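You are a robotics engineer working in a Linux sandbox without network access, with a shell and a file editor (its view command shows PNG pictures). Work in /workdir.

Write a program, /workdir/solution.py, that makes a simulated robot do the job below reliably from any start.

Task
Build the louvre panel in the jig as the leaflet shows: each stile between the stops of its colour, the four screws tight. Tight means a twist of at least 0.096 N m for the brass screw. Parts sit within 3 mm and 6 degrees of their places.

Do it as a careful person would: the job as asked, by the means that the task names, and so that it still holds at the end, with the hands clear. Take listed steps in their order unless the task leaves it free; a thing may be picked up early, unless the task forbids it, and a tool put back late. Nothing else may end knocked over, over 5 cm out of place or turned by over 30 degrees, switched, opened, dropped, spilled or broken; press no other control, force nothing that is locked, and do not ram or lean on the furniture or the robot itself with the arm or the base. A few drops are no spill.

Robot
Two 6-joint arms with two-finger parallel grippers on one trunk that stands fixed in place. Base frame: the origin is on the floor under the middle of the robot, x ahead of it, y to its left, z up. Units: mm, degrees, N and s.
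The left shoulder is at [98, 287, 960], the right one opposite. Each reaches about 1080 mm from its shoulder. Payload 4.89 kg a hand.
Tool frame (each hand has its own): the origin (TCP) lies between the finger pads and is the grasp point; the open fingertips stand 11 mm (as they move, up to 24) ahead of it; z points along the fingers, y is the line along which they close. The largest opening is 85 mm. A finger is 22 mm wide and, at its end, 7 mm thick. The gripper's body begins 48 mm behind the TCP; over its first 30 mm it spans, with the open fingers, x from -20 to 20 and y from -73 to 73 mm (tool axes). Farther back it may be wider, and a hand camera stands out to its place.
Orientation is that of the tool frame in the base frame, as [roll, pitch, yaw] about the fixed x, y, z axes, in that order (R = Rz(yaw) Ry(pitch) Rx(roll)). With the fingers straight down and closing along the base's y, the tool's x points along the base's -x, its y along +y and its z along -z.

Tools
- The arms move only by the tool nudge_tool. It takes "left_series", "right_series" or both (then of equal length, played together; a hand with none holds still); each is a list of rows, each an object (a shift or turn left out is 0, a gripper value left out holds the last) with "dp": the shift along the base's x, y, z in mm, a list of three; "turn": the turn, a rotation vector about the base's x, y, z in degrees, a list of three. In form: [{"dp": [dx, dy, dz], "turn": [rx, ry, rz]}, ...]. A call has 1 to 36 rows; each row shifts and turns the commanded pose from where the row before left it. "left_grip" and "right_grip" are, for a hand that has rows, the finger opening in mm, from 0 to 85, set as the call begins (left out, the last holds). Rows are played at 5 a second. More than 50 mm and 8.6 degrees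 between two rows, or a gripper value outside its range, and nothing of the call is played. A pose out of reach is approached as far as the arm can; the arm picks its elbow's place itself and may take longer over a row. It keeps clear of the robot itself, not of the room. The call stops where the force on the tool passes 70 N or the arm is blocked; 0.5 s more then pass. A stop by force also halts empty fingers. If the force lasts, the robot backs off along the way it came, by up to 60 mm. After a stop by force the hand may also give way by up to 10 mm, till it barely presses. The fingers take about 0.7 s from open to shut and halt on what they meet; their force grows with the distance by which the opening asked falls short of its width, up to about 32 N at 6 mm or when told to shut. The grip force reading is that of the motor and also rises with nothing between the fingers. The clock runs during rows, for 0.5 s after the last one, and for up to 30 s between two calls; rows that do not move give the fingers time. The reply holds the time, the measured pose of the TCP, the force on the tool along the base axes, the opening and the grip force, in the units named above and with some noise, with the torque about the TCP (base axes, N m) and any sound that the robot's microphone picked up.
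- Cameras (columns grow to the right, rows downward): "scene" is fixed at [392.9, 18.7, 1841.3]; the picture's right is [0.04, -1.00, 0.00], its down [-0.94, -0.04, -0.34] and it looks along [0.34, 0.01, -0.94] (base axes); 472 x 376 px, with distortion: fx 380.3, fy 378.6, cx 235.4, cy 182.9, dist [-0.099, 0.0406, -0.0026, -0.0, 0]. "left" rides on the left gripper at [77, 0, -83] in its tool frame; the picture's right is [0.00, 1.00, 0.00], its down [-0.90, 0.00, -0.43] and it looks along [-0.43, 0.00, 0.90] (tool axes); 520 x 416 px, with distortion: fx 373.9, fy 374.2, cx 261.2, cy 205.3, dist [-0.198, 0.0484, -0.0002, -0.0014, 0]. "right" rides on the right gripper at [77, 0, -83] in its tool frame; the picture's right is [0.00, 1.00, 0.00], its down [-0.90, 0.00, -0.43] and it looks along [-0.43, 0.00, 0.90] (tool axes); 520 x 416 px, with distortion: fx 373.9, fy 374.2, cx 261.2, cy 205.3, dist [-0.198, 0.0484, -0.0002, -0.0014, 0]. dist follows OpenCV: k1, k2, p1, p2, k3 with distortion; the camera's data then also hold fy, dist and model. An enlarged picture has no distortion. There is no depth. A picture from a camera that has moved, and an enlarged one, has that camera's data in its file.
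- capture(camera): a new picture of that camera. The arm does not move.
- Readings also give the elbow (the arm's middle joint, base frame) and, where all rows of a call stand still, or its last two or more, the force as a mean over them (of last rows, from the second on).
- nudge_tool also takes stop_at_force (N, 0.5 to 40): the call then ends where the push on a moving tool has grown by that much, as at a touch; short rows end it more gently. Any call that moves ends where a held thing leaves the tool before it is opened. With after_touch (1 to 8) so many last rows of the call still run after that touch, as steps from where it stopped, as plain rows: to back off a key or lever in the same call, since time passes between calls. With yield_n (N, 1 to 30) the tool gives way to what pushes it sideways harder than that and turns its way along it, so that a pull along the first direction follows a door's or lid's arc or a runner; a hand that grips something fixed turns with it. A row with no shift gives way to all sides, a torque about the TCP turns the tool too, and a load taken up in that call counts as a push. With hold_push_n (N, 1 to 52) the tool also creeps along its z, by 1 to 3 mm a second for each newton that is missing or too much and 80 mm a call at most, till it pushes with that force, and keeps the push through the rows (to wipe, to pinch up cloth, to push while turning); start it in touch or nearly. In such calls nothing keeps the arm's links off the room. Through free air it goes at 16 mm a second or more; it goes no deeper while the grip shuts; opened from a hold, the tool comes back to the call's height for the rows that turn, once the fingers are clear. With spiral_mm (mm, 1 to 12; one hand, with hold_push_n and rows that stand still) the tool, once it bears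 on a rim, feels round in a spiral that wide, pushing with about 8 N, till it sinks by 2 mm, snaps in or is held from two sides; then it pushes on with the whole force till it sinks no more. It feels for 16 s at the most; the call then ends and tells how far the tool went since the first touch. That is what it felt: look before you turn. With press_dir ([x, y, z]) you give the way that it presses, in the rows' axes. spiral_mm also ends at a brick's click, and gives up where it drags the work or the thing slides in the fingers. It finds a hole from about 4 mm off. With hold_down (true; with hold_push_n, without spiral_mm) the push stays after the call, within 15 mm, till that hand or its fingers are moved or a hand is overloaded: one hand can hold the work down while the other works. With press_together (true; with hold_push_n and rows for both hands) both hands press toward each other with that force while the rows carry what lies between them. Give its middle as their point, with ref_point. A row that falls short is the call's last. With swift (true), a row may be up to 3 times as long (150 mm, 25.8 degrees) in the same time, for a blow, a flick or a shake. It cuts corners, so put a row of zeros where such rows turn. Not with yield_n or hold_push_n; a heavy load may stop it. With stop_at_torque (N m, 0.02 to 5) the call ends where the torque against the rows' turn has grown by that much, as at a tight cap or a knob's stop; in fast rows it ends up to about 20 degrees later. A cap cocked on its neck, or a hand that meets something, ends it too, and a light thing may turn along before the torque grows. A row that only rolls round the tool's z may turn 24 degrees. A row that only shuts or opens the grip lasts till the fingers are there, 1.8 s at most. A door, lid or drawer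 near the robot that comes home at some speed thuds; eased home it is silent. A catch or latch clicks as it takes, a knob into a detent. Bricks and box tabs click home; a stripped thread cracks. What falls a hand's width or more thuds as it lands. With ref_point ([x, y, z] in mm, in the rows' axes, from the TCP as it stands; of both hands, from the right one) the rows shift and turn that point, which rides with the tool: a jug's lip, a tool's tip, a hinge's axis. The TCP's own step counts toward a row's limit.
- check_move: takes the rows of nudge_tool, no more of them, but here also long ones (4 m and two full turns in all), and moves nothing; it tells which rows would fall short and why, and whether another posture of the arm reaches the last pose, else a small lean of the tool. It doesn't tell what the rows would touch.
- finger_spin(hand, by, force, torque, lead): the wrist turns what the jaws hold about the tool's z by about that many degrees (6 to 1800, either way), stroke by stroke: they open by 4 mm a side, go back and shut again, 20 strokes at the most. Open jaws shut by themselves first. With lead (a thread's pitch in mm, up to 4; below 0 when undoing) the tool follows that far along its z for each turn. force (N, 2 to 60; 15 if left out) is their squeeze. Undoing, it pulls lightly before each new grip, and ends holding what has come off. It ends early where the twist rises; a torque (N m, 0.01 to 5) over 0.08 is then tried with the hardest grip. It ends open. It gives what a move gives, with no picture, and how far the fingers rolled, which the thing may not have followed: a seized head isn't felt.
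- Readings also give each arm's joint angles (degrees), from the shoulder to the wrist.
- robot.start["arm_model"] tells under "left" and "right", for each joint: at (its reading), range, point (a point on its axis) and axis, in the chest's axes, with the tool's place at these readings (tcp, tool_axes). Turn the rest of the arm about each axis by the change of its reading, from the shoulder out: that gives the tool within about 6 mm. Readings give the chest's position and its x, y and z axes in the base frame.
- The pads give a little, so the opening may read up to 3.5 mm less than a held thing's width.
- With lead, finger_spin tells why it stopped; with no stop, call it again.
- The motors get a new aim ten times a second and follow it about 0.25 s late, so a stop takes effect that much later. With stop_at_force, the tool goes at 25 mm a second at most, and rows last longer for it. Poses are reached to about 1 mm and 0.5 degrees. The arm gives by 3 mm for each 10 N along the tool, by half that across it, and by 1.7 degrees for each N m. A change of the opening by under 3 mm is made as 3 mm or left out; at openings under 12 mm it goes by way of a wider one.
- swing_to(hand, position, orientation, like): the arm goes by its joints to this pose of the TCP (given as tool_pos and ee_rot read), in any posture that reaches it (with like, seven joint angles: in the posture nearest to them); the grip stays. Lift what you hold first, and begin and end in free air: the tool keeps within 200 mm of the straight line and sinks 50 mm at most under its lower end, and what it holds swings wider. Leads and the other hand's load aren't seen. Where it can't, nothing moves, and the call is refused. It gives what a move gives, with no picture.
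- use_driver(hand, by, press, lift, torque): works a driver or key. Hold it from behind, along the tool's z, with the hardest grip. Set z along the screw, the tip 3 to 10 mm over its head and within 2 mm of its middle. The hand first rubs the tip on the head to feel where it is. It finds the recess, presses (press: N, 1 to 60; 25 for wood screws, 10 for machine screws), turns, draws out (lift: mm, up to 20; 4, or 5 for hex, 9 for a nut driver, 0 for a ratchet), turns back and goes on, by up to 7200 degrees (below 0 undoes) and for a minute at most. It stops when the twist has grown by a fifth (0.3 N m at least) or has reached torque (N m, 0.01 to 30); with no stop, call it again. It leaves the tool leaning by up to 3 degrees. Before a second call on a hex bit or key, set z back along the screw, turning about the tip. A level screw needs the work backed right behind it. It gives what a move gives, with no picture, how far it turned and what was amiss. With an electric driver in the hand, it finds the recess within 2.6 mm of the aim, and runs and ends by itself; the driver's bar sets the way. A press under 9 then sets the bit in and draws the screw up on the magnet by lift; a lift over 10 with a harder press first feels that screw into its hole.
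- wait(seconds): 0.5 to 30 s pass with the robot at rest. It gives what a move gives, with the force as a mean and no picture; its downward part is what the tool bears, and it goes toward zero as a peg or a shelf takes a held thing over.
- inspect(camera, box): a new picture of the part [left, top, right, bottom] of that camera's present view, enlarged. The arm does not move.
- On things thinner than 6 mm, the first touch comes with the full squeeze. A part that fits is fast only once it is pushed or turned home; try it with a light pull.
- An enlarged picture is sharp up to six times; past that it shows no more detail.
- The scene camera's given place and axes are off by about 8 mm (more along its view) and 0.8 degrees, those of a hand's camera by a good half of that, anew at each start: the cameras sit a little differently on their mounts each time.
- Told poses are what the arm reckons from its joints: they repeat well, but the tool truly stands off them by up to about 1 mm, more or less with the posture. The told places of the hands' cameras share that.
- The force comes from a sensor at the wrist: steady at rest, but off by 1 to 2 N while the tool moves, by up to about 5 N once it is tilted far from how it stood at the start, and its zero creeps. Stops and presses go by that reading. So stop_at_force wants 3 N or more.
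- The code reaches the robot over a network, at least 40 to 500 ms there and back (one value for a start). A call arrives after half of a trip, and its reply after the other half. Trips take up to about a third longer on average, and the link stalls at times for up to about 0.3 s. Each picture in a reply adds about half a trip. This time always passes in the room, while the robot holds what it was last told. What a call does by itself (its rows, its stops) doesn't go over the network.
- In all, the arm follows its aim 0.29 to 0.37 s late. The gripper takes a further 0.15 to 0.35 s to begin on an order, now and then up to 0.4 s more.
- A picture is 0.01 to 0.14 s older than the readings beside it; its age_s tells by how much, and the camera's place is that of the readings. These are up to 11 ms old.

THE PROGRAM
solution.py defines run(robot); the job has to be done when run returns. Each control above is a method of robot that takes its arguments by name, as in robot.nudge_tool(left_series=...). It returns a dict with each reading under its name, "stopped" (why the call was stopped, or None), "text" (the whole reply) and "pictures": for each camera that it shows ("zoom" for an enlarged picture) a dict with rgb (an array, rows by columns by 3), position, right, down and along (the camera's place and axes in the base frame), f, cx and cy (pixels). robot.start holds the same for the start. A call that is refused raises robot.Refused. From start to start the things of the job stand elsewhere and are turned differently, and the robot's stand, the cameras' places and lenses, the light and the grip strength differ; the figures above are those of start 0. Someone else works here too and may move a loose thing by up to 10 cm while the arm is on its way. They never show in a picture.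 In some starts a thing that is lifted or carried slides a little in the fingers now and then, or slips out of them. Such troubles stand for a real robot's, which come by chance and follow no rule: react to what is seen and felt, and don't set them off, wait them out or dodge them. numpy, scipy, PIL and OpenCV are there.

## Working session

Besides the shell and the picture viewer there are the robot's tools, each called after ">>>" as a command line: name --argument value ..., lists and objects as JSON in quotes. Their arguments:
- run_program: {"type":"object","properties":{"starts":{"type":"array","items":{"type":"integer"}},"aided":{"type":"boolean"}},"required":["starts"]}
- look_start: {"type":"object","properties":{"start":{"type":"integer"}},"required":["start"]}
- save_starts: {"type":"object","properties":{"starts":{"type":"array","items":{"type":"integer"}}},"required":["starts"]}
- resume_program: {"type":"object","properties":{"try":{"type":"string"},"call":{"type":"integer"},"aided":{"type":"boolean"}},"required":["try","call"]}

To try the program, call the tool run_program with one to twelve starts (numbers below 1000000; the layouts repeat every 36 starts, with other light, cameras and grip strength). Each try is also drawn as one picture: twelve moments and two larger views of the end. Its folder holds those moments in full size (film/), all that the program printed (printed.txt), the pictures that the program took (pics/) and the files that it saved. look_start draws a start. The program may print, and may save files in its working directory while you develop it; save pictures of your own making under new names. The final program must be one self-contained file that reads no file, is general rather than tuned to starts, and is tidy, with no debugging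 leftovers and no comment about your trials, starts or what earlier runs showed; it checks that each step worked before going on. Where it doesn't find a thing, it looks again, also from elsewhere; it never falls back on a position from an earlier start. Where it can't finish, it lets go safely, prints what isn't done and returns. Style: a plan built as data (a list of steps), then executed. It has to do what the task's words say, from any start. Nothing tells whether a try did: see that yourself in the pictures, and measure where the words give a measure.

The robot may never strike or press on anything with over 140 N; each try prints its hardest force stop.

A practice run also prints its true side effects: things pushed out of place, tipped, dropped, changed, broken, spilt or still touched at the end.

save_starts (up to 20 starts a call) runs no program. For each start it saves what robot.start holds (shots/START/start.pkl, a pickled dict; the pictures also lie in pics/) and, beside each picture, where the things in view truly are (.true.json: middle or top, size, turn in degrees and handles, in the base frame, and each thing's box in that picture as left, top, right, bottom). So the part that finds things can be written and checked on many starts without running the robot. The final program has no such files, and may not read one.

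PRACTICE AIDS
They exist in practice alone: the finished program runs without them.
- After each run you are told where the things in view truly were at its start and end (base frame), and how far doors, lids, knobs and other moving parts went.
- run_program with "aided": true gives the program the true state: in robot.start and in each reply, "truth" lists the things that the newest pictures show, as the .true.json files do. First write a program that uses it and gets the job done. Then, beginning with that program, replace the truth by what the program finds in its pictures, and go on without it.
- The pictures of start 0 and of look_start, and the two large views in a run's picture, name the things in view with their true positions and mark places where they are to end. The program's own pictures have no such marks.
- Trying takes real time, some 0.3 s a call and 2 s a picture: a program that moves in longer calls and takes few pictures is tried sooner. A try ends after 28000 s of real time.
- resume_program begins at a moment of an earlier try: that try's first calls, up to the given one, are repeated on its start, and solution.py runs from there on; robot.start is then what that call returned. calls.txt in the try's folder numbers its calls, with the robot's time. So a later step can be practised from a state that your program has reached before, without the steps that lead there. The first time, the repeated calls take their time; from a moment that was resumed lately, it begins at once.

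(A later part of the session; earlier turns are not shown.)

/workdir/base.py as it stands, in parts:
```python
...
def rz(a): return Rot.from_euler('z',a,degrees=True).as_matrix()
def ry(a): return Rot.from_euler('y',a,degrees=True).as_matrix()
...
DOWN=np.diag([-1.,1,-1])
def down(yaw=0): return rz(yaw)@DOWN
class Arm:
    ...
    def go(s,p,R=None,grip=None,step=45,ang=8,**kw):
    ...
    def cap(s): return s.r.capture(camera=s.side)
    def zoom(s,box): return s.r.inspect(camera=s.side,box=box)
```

```bash
cd /workdir
cat >> base.py <<'E'

def ik(side,p,R):
    m=1 if side=='left' else -1
    z=R[:,2];W=np.array(p)-242.1*z-np.array([60,420*m,960.])
    r=np.hypot(W[0],W[1]);phi=np.arctan2(W[1],W[0])+m*np.arcsin(134.1/r)
    u=np.array([np.cos(phi),np.sin(phi),0]);n=np.array([-u[1],u[0],0])
    a=np.cross(z,n);a/=np.linalg.norm(a)
    w=W-100*a;h,v=w@u,w[2];D=np.hypot(h,v)
    c=(D*D-425**2-392**2)/(2*425*392)
    q4=np.arccos(np.clip(c,-1,1));q2=np.arctan2(h,v)-np.arctan2(392*np.sin(q4),425+392*np.cos(q4))
    beta=np.arctan2(-a[2],a@u)
    q6=np.pi/2+m*np.arcsin(z@n)
    q7=m*np.arctan2(-R[:,1]@a*-1,-R[:,0]@a)
    return np.degrees([-m*phi,q2,0,q4,q2+q4-beta,q6,q7]),817-D
E
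python3 - <<'E'
exec(open('/workdir/base.py').read())
for s in (0,1):
  d=pickle.load(open(f'/workdir/shots/{s}/start.pkl','rb'))
  for side in('left','right'):
    q,mg=ik(side,d[side+'_tool_pos'],Rot.from_euler('xyz',d[side+'_ee_rot'],degrees=True).as_matrix());print(q.round(1),mg,d[side+'_joint angles'])
print(ik('right',[724.7, -4.3, 1033.4],Rot.from_euler('xyz',[179.9, -19.1, 179.8],degrees=True).as_matrix()),[20.1, 65.3, 0.0, 1.3, 48.7, 83.4, 19.2])
E
cat > t1.py <<'E'
def run(robot):
    L=Arm(robot,'left');R=Arm(robot,'right')
    out=[]
    def shot(A,tgt,dist,yaw,tilt,zooms=()):
        Rm=rz(yaw)@ry(25.5-tilt)@DOWN
        al=Rm@np.array([-.43,0,.9]);al/=np.linalg.norm(al)
        p=np.array(tgt)-al*dist-Rm@np.array([77,0,-83.])
        q,mg=ik(A.side,p,Rm)
        if mg<3: print('skip',tgt,yaw,tilt,mg);return
        r=A.go(p,Rm);print(q.round(1),r[A.side+'_joint angles'])
        robot.wait(seconds=0.5)
        r=A.cap();out.append((A.side,A.last,r['pictures'][A.side]))
        for t in zooms:
            pc=r['pictures'][A.side];d=np.array(t[:3])-pc['position'];x=d@pc['right']/(d@pc['along']);y=d@pc['down']/(d@pc['along'])
            k=1+pc['dist'][0]*(x*x+y*y)+pc['dist'][1]*(x*x+y*y)**2
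            u=pc['cx']+pc['f']*x*k;v=pc['cy']+pc['f']*y*k;w=260/t[3];h=208/t[3]
            u=np.clip(u,w,520-w);v=np.clip(v,h,416-h)
            z=A.zoom([int(u-w),int(v-h),int(u+w),int(v+h)]);out.append((A.side,A.last,z['pictures']['zoom']))
    J=[775,30,760]
    L.go([560,500,1100],down())
    shot(R,J,380,0,25,[(680,-115,780,4),(680,175,780,4),(870,-115,780,4),(870,175,780,4)])
    shot(R,J,380,45,25);shot(R,J,380,90,25,[(680,-115,780,4),(680,175,780,4),(870,-115,780,4),(870,175,780,4),(775,30,750,2)])
    shot(R,[720,-50,760],300,130,25);shot(R,J,300,30,45)
    shot(R,[720,-80,760],280,-45,25);shot(R,[720,-150,760],280,-90,25,[(680,-115,780,4),(870,-115,780,4)])
    shot(R,[796,-200,770],260,-90,50,[(690,-190,760,4),(760,-190,760,4),(830,-190,760,4),(900,-190,760,4)])
    shot(R,[796,-200,770],260,-90,10,[(690,-200,770,4),(760,-200,770,4),(830,-200,770,4),(900,-200,770,4)])
    shot(R,[796,-200,770],260,0,10,[(690,-200,770,4),(900,-200,770,4)])
    shot(R,[796,-200,770],260,90,30,[(690,-200,770,4),(900,-200,770,4)])
    shot(R,[760,-440,770],260,0,10,[(715,-590,770,4),(745,-440,770,4),(690,-340,758,4),(830,-340,758,4)])
    shot(R,[760,-440,770],260,90,30,[(715,-590,770,4),(745,-440,770,4),(660,-340,758,4),(860,-340,758,4)])
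    pickle.dump(out,open('cal.pkl','wb'))
    print('\n'*3+' '*3000)
E
cat base.py t1.py > solution.py
```

```text
[-16.    9.    0.   87.4  96.4  90.   16. ] 226.02571044081537 [-16.1, 9.0, 0.0, 87.5, 96.5, 90.0, -16.1]
[ 19.   10.5   0.   89.2  99.9  89.8 -19.3] 234.75351958958186 [19.0, 10.5, 0.0, 89.1, 99.9, 89.8, 19.3]
[-5.1 11.3  0.  88.4 99.9 90.   5.2] 230.9904385107933 [-5.1, 11.3, 0.0, 88.5, 99.9, 90.0, -5.1]
[  2.3   8.7   0.   97.6 106.4  90.   -2.3] 278.39340609857027 [2.3, 8.7, 0.0, 97.6, 106.4, 90.0, 2.3]
(array([ 20.09799562,  65.94727467,   0.        ,   0.        ,
        47.98786594,  83.38774668, -19.26881025]), np.float64(-0.03820404010491529)) [20.1, 65.3, 0.0, 1.3, 48.7, 83.4, 19.2]
```

>>> run_program --starts '[0]'

```text
start 0: the program ran to its end; ended at 74 s after 71 calls; force stops 0; side effects: none; picture: runs/006_start0/film.png
truly, at the start (base frame, mm): red-tipped stile middle [796.0, -178.0, 758.0], turned -1.0 degrees; louvre rail middle [849.0, -435.0, 758.0], turned -84.0 degrees; cover bead middle [757.0, -305.0, 754.0], turned 0.0 degrees; blue-tipped stile middle [808.0, -233.0, 758.0], turned -180.0 degrees; louvre rail middle [729.0, -519.0, 758.0], turned 80.0 degrees; cover bead middle [758.0, -367.0, 754.0], turned 0.0 degrees; louvre slat middle [724.0, 445.0, 767.0], turned -90.0 degrees; louvre slat middle [725.0, 413.0, 767.0], turned -90.0 degrees; louvre slat middle [726.0, 381.0, 767.0], turned -90.0 degrees; louvre slat middle [727.0, 349.0, 767.0], turned -90.0 degrees; louvre slat middle [728.0, 317.0, 767.0], turned -90.0 degrees; louvre slat middle [729.0, 285.0, 767.0], turned -90.0 degrees; brass screw middle [849.0, 411.0, 743.0], turned -167.0 degrees; brass screw middle [909.0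, 381.0, 756.0], turned -91.0 degrees; brass screw middle [908.0, 331.0, 756.0], turned -91.0 degrees; brass screw middle [907.0, 281.0, 756.0], turned -91.0 degrees
truly, at the end (base frame, mm): red-tipped stile middle [796.0, -178.0, 758.0], turned -1.0 degrees; louvre rail middle [849.0, -435.0, 758.0], turned -84.0 degrees; cover bead middle [757.0, -305.0, 754.0], turned 0.0 degrees; blue-tipped stile middle [808.0, -233.0, 758.0], turned -180.0 degrees; louvre rail middle [729.0, -519.0, 758.0], turned 80.0 degrees; cover bead middle [758.0, -367.0, 754.0], turned 0.0 degrees; louvre slat middle [724.0, 445.0, 767.0], turned -90.0 degrees; louvre slat middle [725.0, 413.0, 767.0], turned -90.0 degrees; louvre slat middle [726.0, 381.0, 767.0], turned -90.0 degrees; louvre slat middle [727.0, 349.0, 767.0], turned -90.0 degrees; louvre slat middle [728.0, 317.0, 767.0], turned -90.0 degrees; louvre slat middle [729.0, 285.0, 767.0], turned -90.0 degrees; brass screw middle [849.0, 411.0, 743.0], turned -167.0 degrees; brass screw middle [909.0, 381.0, 756.0], turned -91.0 degrees; brass screw middle [908.0, 331.0, 756.0], turned -91.0 degrees; brass screw middle [907.0, 281.0, 756.0], turned -91.0 degrees
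```

```bash
cd /workdir; sed -i 's/q7=m\*np.arctan2(-R\[:,1\]@a\*-1,-R\[:,0\]@a)/q7=-m*np.arctan2(R[:,1]@a,-R[:,0]@a)/' base.py; ls runs/006_start0; grep -v '^$' runs/006_start0/printed.txt | cut -c1-170 | head -30
cat > ba.py <<'E'
exec(open('/workdir/base.py').read())
from scipy.optimize import least_squares
from scipy.sparse import lil_matrix
import sys
def axes(pc):
    M=np.array([pc['right'],pc['down'],pc['along']]).T
    U,_,V=np.linalg.svd(M);return U@V
def undist(pc,uv):
    K=np.array([[pc['f'],0,pc['cx']],[0,pc.get('fy',pc['f']),pc['cy']],[0,0,1]])
    return cv2.undistortPointsIter(np.array(uv,float).reshape(-1,1,2),K,np.array(pc.get('dist',np.zeros(5)),float),None,None,(3,50,1e-9)).reshape(-1,2)
def proj(pc,C,M,P):
    d=(P-C)@M;x=d[...,0]/d[...,2];y=d[...,1]/d[...,2]
    if 'dist' in pc:
        k1,k2,p1,p2,_=pc['dist'];r=x*x+y*y;k=1+k1*r+k2*r*r
        x,y=x*k+2*p1*x*y+p2*(r+2*x*x),y*k+p1*(r+2*y*y)+2*p2*x*y
    return np.stack([pc['cx']+pc['f']*x,pc['cy']+pc.get('fy',pc['f'])*y],-1)
def ortho(pc,C,M,o,ex,ey,w,h,s):
    g=np.stack(np.meshgrid(np.arange(w),np.arange(h)),-1)/s
    P=np.array(o)+g[...,:1]*np.array(ex)+g[...,1:]*np.array(ey)
    uv=proj(pc,C,M,P).astype(np.float32)
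    return cv2.remap(pc['rgb'],uv[...,0],uv[...,1],cv2.INTER_CUBIC)
E
python3 - <<'E'
exec(open('/workdir/ba.py').read())
D=pickle.load(open('runs/006_start0/cal.pkl','rb'))
from PIL import Image
ims=[]
for i,(s,l,pc) in enumerate(D):
    im=np.ascontiguousarray(pc['rgb']);cv2.putText(im,str(i),(5,40),0,1.5,(255,0,255),3);ims.append(cv2.resize(im,(208,166),interpolation=cv2.INTER_AREA))
while len(ims)%8: ims.append(ims[0]*0)
Image.fromarray(np.vstack([np.hstack(ims[i:i+8]) for i in range(0,len(ims),8)])).save('pics/s.png')
E
```

```text
cal.pkl
calls.txt
film
film.png
pics
printed.txt
solution.py
left go [ 560  500 1100] -> [560.0, 500.4, 1100.0] [-179.9, 0.1, 180.0] [-0.3, 0.5, -0.3] 85.2 None []
right go [ 690.5   30.  1020.6] -> [689.9, 30.6, 1021.1] [-179.9, -0.6, 180.0] [0.0, 0.3, -0.4] 85.2 None []
[ 25.5  40.    0.   53.2  92.8  89.8 -25.5] [25.5, 40.0, 0.0, 53.1, 92.5, 89.8, 25.5]
right go [ 715.2  -29.8 1020.6] -> [715.6, -30.8, 1019.9] [179.9, -0.3, -134.8] [-0.8, 0.7, -0.6] 85.2 None []
[20.7 38.1  0.  56.5 94.1 90.2 24.3] [20.6, 37.9, 0.0, 56.8, 94.4, 90.1, -24.6]
right go [ 775.   -54.5 1020.6] -> [775.0, -54.8, 1020.7] [180.0, -0.5, -90.2] [-0.7, 0.8, -0.5] 85.2 None []
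[17.6 45.   0.  44.6 89.5 90.5 72.4] [17.6, 45.0, 0.0, 44.6, 89.5, 90.5, -72.2]
right go [752.6 -88.8 948.1] -> [753.2, -88.3, 948.6] [180.0, -0.5, -50.1] [0.1, 0.3, -0.3] 85.2 None []
[ 15.6  40.3   0.   63.6 104.1  90.5 114.4] [15.7, 40.4, 0.0, 63.4, 104.0, 90.5, -114.2]
right go [678.  -26.  919.5] -> [677.9, -26.1, 919.4] [-179.7, 19.3, -149.7] [0.2, 0.0, -1.8] 85.2 None []
[ 21.   30.3   0.   92.5 142.1  87.    8.5] [21.0, 30.3, 0.0, 92.4, 141.7, 87.2, -8.8]
right go [690.1 -50.1 930. ] -> [689.1, -50.3, 930.3] [-180.0, -0.6, 134.9] [0.0, 0.8, -1.1] 85.2 None []
[ 19.7  36.    0.   73.7 109.4  89.5 -64.7] [19.7, 35.8, 0.0, 73.8, 109.3, 89.5, 64.8]
right go [ 720.  -107.8  930. ] -> [719.9, -108.3, 930.7] [180.0, -0.4, 89.8] [-0.6, 0.9, -0.4] 85.2 None []
[  14.6   35.7    0.    74.1  110.    89.5 -104.6] [14.6, 35.7, 0.0, 74.1, 109.9, 89.6, 104.8]
right go [ 796.  -105.2  893.4] -> [795.8, -104.3, 893.6] [179.9, 24.6, 90.1] [0.8, 1.2, 0.4] 85.2 None []
[  20.3   55.5    0.    45.    91.5  112.9 -112.1] [20.4, 55.5, 0.0, 45.1, 91.6, 113.0, 112.1]
right go [ 796.  -206.7  925.5] -> [796.4, -207.4, 925.9] [-179.9, -15.5, 89.9] [-1.0, 1.0, -1.8] 85.2 None []
[  1.1  39.3   0.   70.2 109.8  74.5 -91.2] [1.1, 39.3, 0.0, 70.0, 109.6, 74.5, 91.2]
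right go [ 802.7 -200.   925.5] -> [802.2, -200.2, 925.1] [179.6, -15.4, -179.9] [-0.4, 1.4, -0.1] 85.2 None []
[ 6.  52.9  0.  41.7 79.1 88.4 -5.8] [5.9, 52.6, 0.0, 42.3, 79.6, 88.1, 5.6]
right go [ 796.  -246.9  918.4] -> [796.2, -246.7, 917.8] [-179.7, 4.4, -89.9] [-0.3, 0.4, -1.2] 85.2 None []
[  1.6  39.4   0.   69.8 109.3  85.5  88.4] [1.6, 39.3, 0.0, 70.1, 109.9, 85.6, -88.5]
right go [ 766.7 -440.   925.5] -> [766.0, -440.6, 925.6] [179.8, -15.5, -179.9] [-0.4, 1.1, 0.0] 85.2 None []
[-11.5  41.7   0.   62.   88.5  93.1  11.1] [-11.6, 41.6, 0.0, 62.1, 88.4, 92.9, -11.3]
right go [ 760.  -486.9  918.4] -> [759.9, -487.0, 918.1] [-179.9, 4.4, -90.3] [-0.7, 1.2, -1.7] 85.2 None []
[-18.   33.1   0.   80.1 111.7  85.7 108. ] [-17.9, 33.0, 0.0, 80.2, 112.0, 85.8, -107.6]
                                                                                                                                                                          
```

View /workdir/pics/s.png

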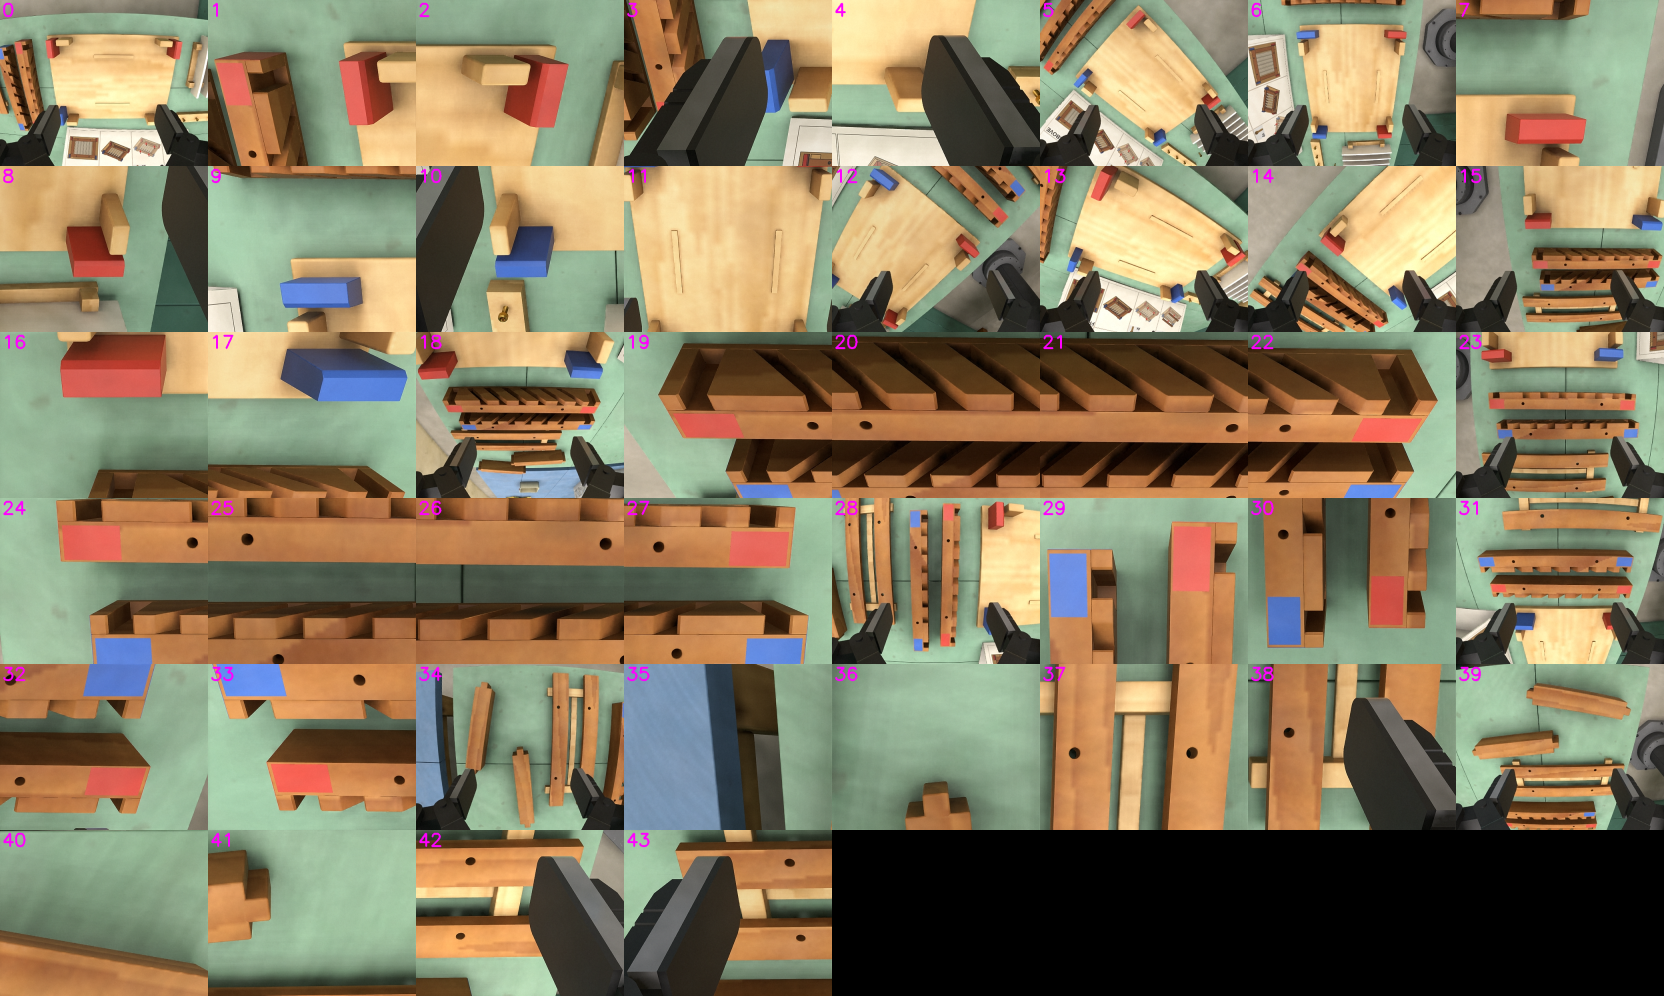

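```bash
cd /workdir; cat > cal1.py <<'E'
exec(open('/workdir/ba.py').read())
D=pickle.load(open('runs/006_start0/cal.pkl','rb'))
H=[]
for (x,y,a,z,off) in((796,-178,-1,776,-6),(808,-233,0,776,-6),(757,-305,0,758,0),(758,-367,0,758,0)):
    for s in(-1,1): H.append(np.array([x,y,z])+rz(a)@np.array([72*s,off,0]))
H=np.array(H)
def cam(pc,m):
    M=axes(pc);return pc['position']+M@m[:3],M@Rot.from_rotvec(m[3:6],degrees=True).as_matrix()
m=np.zeros(6)
for rad in(9,4,2):
  obs=[]
  for i,(s,l,pc) in enumerate(D):
    C,M=cam(pc,m)
    for j,h in enumerate(H):
        uv=proj(pc,C,M,h)
        if not(15<uv[0]<505 and 15<uv[1]<400) or np.linalg.norm((h-C)[:2])>(h-C)@M[:,2]*1.0 and 'dist' not in pc: continue
        d=(h-C)@M
        if np.hypot(*d[:2])/d[2]>0.95: continue
        o=ortho(pc,C,M,h-[15,15,0],[1,0,0],[0,1,0],240,240,8)[...,0].astype(np.float32)
        g=cv2.GaussianBlur(o,(0,0),14)-cv2.GaussianBlur(o,(0,0),30)
        yy,xx=np.mgrid[:240,:240];g[np.hypot(xx-120,yy-120)>rad*8]=0
        y,x=np.unravel_index(g.argmin(),g.shape)
        r=np.hypot(xx-x,yy-y);ring=o[(r>28)&(r<38)];bg=np.median(ring)
        if o[y,x]>0.55*bg or ring.std()>0.15*bg: continue
        w=np.clip((0.8*bg-o)/(0.3*bg),0,1)*(r<28)
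        P=h+[(w*xx).sum()/w.sum()/8-15,(w*yy).sum()/w.sum()/8-15,0]
        obs.append((i,j,proj(pc,C,M,P),2*np.sqrt(w.sum()/np.pi)/8))
  def res(x):
    o=[]
    for i,j,uv,_ in obs:
        pc=D[i][2];C,M=cam(pc,x[:6]);h=np.r_[x[6+2*j:8+2*j],H[j,2]]
        o.append((proj(pc,C,M,h)-uv)/pc['f']*np.linalg.norm(h-C))
    return np.concatenate(o)
  r=least_squares(res,np.r_[m,H[:,:2].ravel()],loss='soft_l1',f_scale=.3);m=r.x[:6];H[:,:2]=r.x[6:].reshape(-1,2)
  print(len(obs),m.round(2),np.median(abs(r.fun)))
print(H.round(2),[np.linalg.norm(H[i]-H[i+1]).round(2) for i in(0,2,4,6)])
print([(j,round(d,2)) for i,j,uv,d in obs if 'dist' not in D[i][2]])
e=r.fun.reshape(-1,2)
for i in sorted({o[0] for o in obs}): 
    k=[n for n,o in enumerate(obs) if o[0]==i];print(i,len(k),e[k].mean(0).round(2),e[k].std(0).round(2),end=' | ')
pickle.dump((m,H),open('m0.pkl','wb'))
E
python3 cal1.py
```

```text
51 [ -2.96   1.16 -12.71  -0.19   0.16  -0.02] 0.19521631010934531
79 [ -2.52   1.44 -12.92  -0.12   0.08  -0.09] 0.26313081362288493
79 [ -2.52   1.44 -12.92  -0.12   0.08  -0.09] 0.2630976197690621
[[ 726.75 -181.05  776.  ]
 [ 867.13 -182.61  776.  ]
 [ 738.33 -237.75  776.  ]
 [ 879.   -237.58  776.  ]
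 [ 688.17 -308.92  758.  ]
 [ 828.38 -308.39  758.  ]
 [ 688.6  -371.07  758.  ]
 [ 828.97 -370.03  758.  ]] [np.float64(140.39), np.float64(140.67), np.float64(140.21), np.float64(140.37)]
[(0, np.float32(5.46)), (1, np.float32(5.46)), (0, np.float32(5.47)), (0, np.float32(5.46)), (1, np.float32(5.46)), (1, np.float32(5.45)), (0, np.float32(5.36)), (0, np.float32(5.38)), (1, np.float32(5.44)), (1, np.float32(5.43)), (3, np.float32(5.46)), (1, np.float32(5.44)), (3, np.float32(5.42)), (0, np.float32(5.45)), (2, np.float32(5.37)), (1, np.float32(5.45)), (3, np.float32(5.43)), (4, np.float32(5.97)), (6, np.float32(5.98)), (7, np.float32(6.06)), (4, np.float32(6.03)), (6, np.float32(6.03)), (5, np.float32(6.12)), (7, np.float32(6.1))]
0 3 [-0.12  0.11] [0.17 0.05] | 1 1 [-0.75 -0.38] [0. 0.] | 3 1 [-0.37 -0.34] [0. 0.] | 5 2 [-0.17 -0.17] [0.03 0.16] | 12 1 [-0.01  0.57] [0. 0.] | 14 4 [0.45 0.11] [0.22 0.1 ] | 15 7 [0.03 0.42] [0.11 0.13] | 18 8 [0.62 0.96] [0.3  0.26] | 19 1 [-0.04  0.4 ] [0. 0.] | 20 1 [-0.06  0.39] [0. 0.] | 21 1 [0.45 0.38] [0. 0.] | 22 1 [0.45 0.41] [0. 0.] | 23 7 [-0.12 -0.41] [0.12 0.17] | 24 1 [-0.26 -0.64] [0. 0.] | 25 1 [-0.28 -0.63] [0. 0.] | 26 1 [-0.48 -0.59] [0. 0.] | 27 2 [-0.43 -0.55] [0.03 0.03] | 28 8 [ 0.15 -0.16] [0.19 0.21] | 30 2 [-0.17 -0.35] [0.02 0.1 ] | 31 6 [-0.04  0.42] [0.16 0.39] | 32 2 [-0.45  0.08] [0.16 0.06] | 33 2 [-0.23 -0.19] [0.07 0.11] | 34 3 [ 0.09 -0.01] [0.02 0.03] | 37 2 [-0.16 -0.27] [0.02 0.02] | 38 1 [-0.28 -0.35] [0. 0.] | 39 6 [ 0.15 -0.49] [0.24 0.72] | 42 2 [-0.44 -0.08] [0.03 0.17] | 43 2 [ 0.05 -0.73] [0.06 0.42] | 
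```

```bash
cd /workdir; cat >> cal1.py <<'E'
print()
def res(x):
    o=[]
    for i,j,uv,_ in obs:
        pc=D[i][2];C,M=cam(pc,x[:6]);h=np.r_[x[6+2*j:8+2*j],H[j,2]]
        p2=dict(pc);p2['f']=pc['f']*(1+x[-1]/100);p2['fy']=pc.get('fy',pc['f'])*(1+x[-1]/100)
        o.append((proj(p2,C,M,h)-uv)/pc['f']*np.linalg.norm(h-C))
    return np.concatenate(o)
r=least_squares(res,np.r_[m,H[:,:2].ravel(),0],loss='soft_l1',f_scale=.3);H2=r.x[6:-1].reshape(-1,2)
print(r.x[:6].round(2),r.x[-1],np.median(abs(r.fun)),[np.linalg.norm(H2[i]-H2[i+1]).round(2) for i in(0,2,4,6)])
E
python3 cal1.py | tail -1
python3 - <<'E'
exec(open('/workdir/ba.py').read())
from PIL import Image
D=pickle.load(open('runs/006_start0/cal.pkl','rb'));m,H=pickle.load(open('m0.pkl','rb'))
def cam(pc,m):
    M=axes(pc);return pc['position']+M@m[:3],M@Rot.from_rotvec(m[3:6],degrees=True).as_matrix()
ex=(H[1]-H[0]);ex/=np.linalg.norm(ex);ey=np.array([-ex[1],ex[0],0]);c=(H[0]+H[1])/2
S=12
def grid(im,x0,y0,sy=1):
    im=np.ascontiguousarray(im)
    for x in range(int(np.ceil(x0/10))*10,int(x0+im.shape[1]/S)+1,10):
        u=int(round((x-x0)*S));im[:8,u:u+1]=(255,255,0);im[::6,u:u+1]=(255,255,0);cv2.putText(im,str(x),(u+2,18),0,.4,(255,255,255),1)
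    for v in range(0,im.shape[0],10*S):
        im[v,::6]=(255,255,0);cv2.putText(im,str(y0+sy*v//S),(2,v+12),0,.4,(255,255,255),1)
    return im
rows=[]
def mosaic(ids,o,a,b,w,h):
    out=np.zeros((h,w,3),np.uint8)
    for i in ids:
        pc=D[i][2];C,M=cam(pc,m);t=ortho(pc,C,M,o,a,b,w,h,S);k=(t.min(2)>0)&(out.max(2)==0);k=cv2.erode(k.astype(np.uint8),np.ones((3,3)))>0;out[k]=t[k]
    return out
rows.append(grid(mosaic([24,25,26],c-140*ex+20*ey,ex,-ey,145*S,35*S),-140,20,-1))
rows.append(grid(mosaic([27,26,25],c-5*ex+20*ey,ex,-ey,145*S,35*S),-5,20,-1))
g=lambda im:(255*(im/255.)**.55).astype(np.uint8)
rows.append(grid(g(mosaic([19,20,21],c-140*ex+19*ey+[0,0,0],ex,[0,0,-1],145*S,40*S)),-140,0,-1))
Image.fromarray(np.vstack(rows)).save('pics/s.png')
E
```

```text
[-3.1   2.07 -9.46 -0.    0.19 -0.07] -1.0463716109405679 0.25885645876733926 [np.float64(140.22), np.float64(140.4), np.float64(140.17), np.float64(140.32)]
```

View /workdir/pics/s.png

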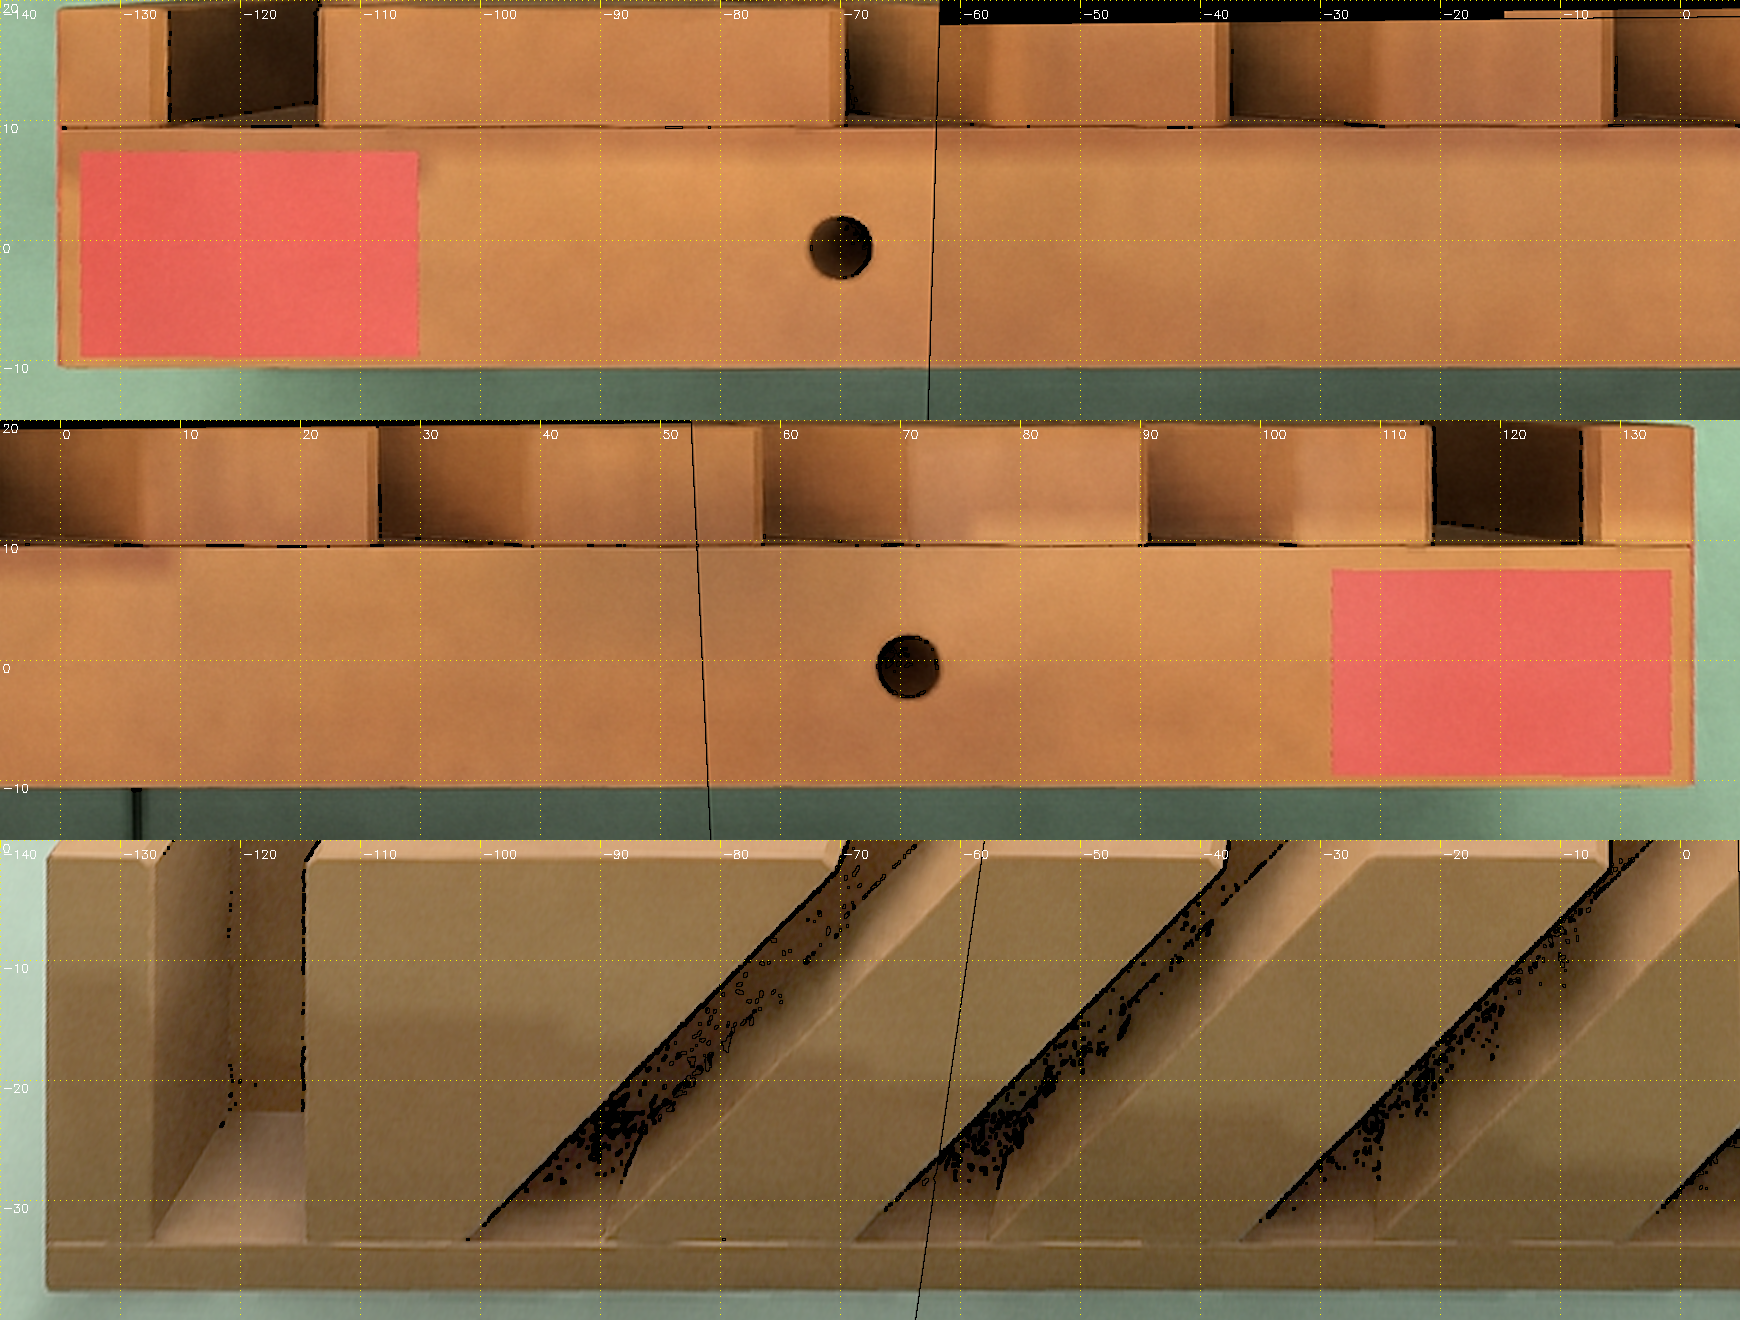

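```bash
cd /workdir
python3 - <<'E'
exec(open('/workdir/ba.py').read())
from PIL import Image
D=pickle.load(open('runs/006_start0/cal.pkl','rb'))
ims=[]
for i in(1,2,8,10,17,11):
    im=np.ascontiguousarray(D[i][2]['rgb'])
    for x in range(0,520,50): im[:6,x]=(255,0,255);cv2.putText(im,str(x),(x+1,16),0,.35,(255,0,255),1)
    for y in range(50,416,50): im[y,:6]=(255,0,255);cv2.putText(im,str(y),(7,y+4),0,.35,(255,0,255),1)
    ims.append(im)
Image.fromarray(np.vstack([np.hstack(ims[:3]),np.hstack(ims[3:])])).save('pics/s.png')
E
```

```text
(no output)
```

View /workdir/pics/s.png

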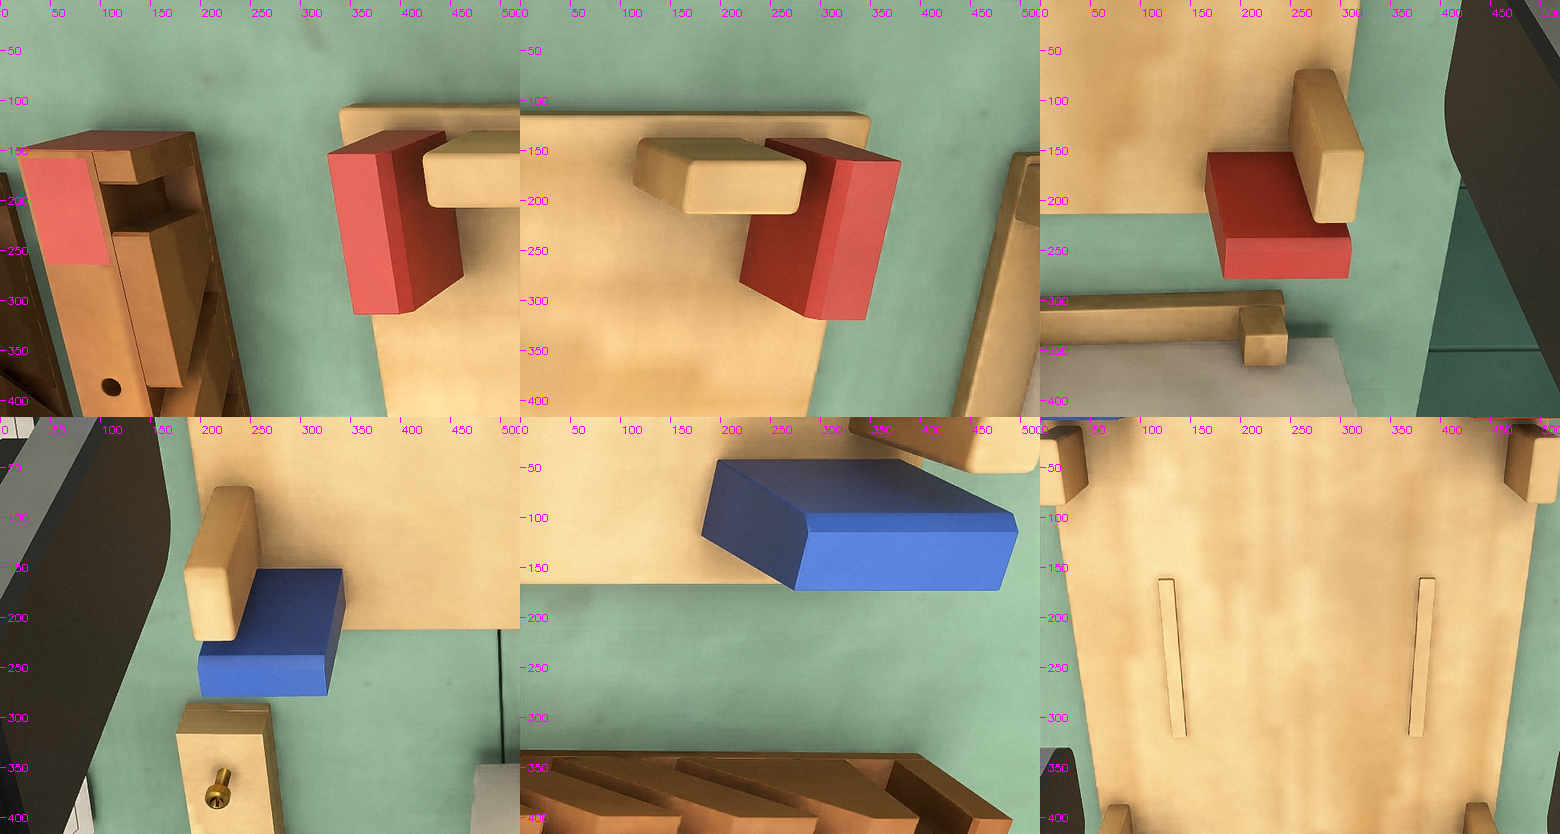

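```bash
cd /workdir; python3 - <<'E'
exec(open('/workdir/ba.py').read())
D=pickle.load(open('runs/006_start0/cal.pkl','rb'));m,H=pickle.load(open('m0.pkl','rb'))
def cam(pc,m):
    M=axes(pc);return pc['position']+M@m[:3],M@Rot.from_rotvec(m[3:6],degrees=True).as_matrix()
def ray(i,uv):
    pc=D[i][2];C,M=cam(pc,m);d=M@np.r_[undist(pc,uv)[0],1];return C,d/np.linalg.norm(d)
def tri(*o):
    A=0;b=0
    for i,uv in o:
        C,d=ray(i,uv);P=np.eye(3)-np.outer(d,d);A=A+P;b=b+P@C
    return np.linalg.solve(A,b).round(1)
def onz(i,uv,z):
    C,d=ray(i,uv);return (C+d*(z-C[2])/d[2]).round(1)
print('top outer far',tri((2,(345,320)),(8,(185,278))),'near',tri((2,(380,161)),(8,(308,278))))
print('ch top far',tri((2,(301,320)),(8,(185,248))),'ch bot far',tri((2,(285,317)),(8,(185,238))),'base',tri((2,(220,282)),(8,(168,152))))
print('wood',tri((2,(167,160)),(8,(324,150))),tri((2,(286,160)),(8,(315,223))),tri((2,(278,214)),(8,(274,223))),tri((2,(165,214)),(8,(283,150))))
for z in(750,):
  print('plate',onz(2,(350,116),z),onz(1,(339,108),z),onz(10,(214,212),z),onz(17,(150,166),z))
  print('ridge',[onz(11,p,752) for p in((118,162),(133,162),(133,320),(146,320),(379,161),(395,161),(369,319),(382,319))])
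for z in (798,):
  print('red r',[onz(1,p,z) for p in((328,154),(375,153),(354,314),(398,314))])
  print('blue l',[onz(10,p,z) for p in((200,279),(327,279))],'blue r',[onz(17,p,z) for p in((275,173),(479,173),(288,115))])
E
```

```text
top outer far [700.2 203.5 795.9] near [659.8 203.2 795.9]
ch top far [700.8 192.9 793.6] ch bot far [700.6 189.4 792.3] base [700.6 187.  754.8]
wood [660.1 150.9 794. ] [659.8 180.3 794.9] [673.  180.9 794.6] [673.1 152.3 793.3]
plate [654.7 217.1 750. ] [ 654.7 -113.3  750. ] [906.7 219.7 750. ] [ 854.1 -114.1  750. ]
ridge [array([854. ,   2.2, 752. ]), array([845.9,   2.2, 752. ]), array([853.8, 103.5, 752. ]), array([846. , 103.6, 752. ]), array([712.7,   2.1, 752. ]), array([704.1,   2.1, 752. ]), array([711.8, 103.3, 752. ]), array([704. , 103.3, 752. ])]
red r [array([659.6, -99.4, 798. ]), array([659.3, -87.8, 798. ]), array([699.7, -99.6, 798. ]), array([699.7, -88.3, 798. ])]
blue l [array([897.6, 201.7, 798. ]), array([856.4, 201.9, 798. ])] blue r [array([ 855. , -100.5,  798. ]), array([ 894.8, -100.5,  798. ]), array([854.7, -88.9, 798. ])]
```

```bash
cd /workdir; python3 - <<'E'
exec(open('/workdir/ba.py').read())
from PIL import Image
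ims=[]
for s in (1,7,9,19,22,25,32,34):
    d=pickle.load(open(f'shots/{s}/start.pkl','rb'));pc=d['pictures']['scene']
    S=.6
    im=np.ascontiguousarray(ortho(pc,pc['position'],axes(pc),[1100,700,750],[0,-1,0],[-1,0,0],int(1450*S),int(520*S),S))
    for x in range(600,1101,100): im[min(int((1100-x)*S),im.shape[0]-1),::4]=(255,0,255);cv2.putText(im,str(x),(0,int((1100-x)*S)),0,.35,(255,255,255),1)
    for y in range(-700,701,100): im[::4,min(int((700-y)*S),im.shape[1]-1)]=(255,0,255);cv2.putText(im,str(y),(int((700-y)*S),10),0,.35,(255,255,255),1)
    cv2.putText(im,str(s),(30,40),0,1,(255,255,0),2);ims.append(im)
Image.fromarray(np.vstack([np.hstack(ims[i:i+2]) for i in range(0,8,2)])).save('pics/s.png')
E
```

```text
(no output)
```

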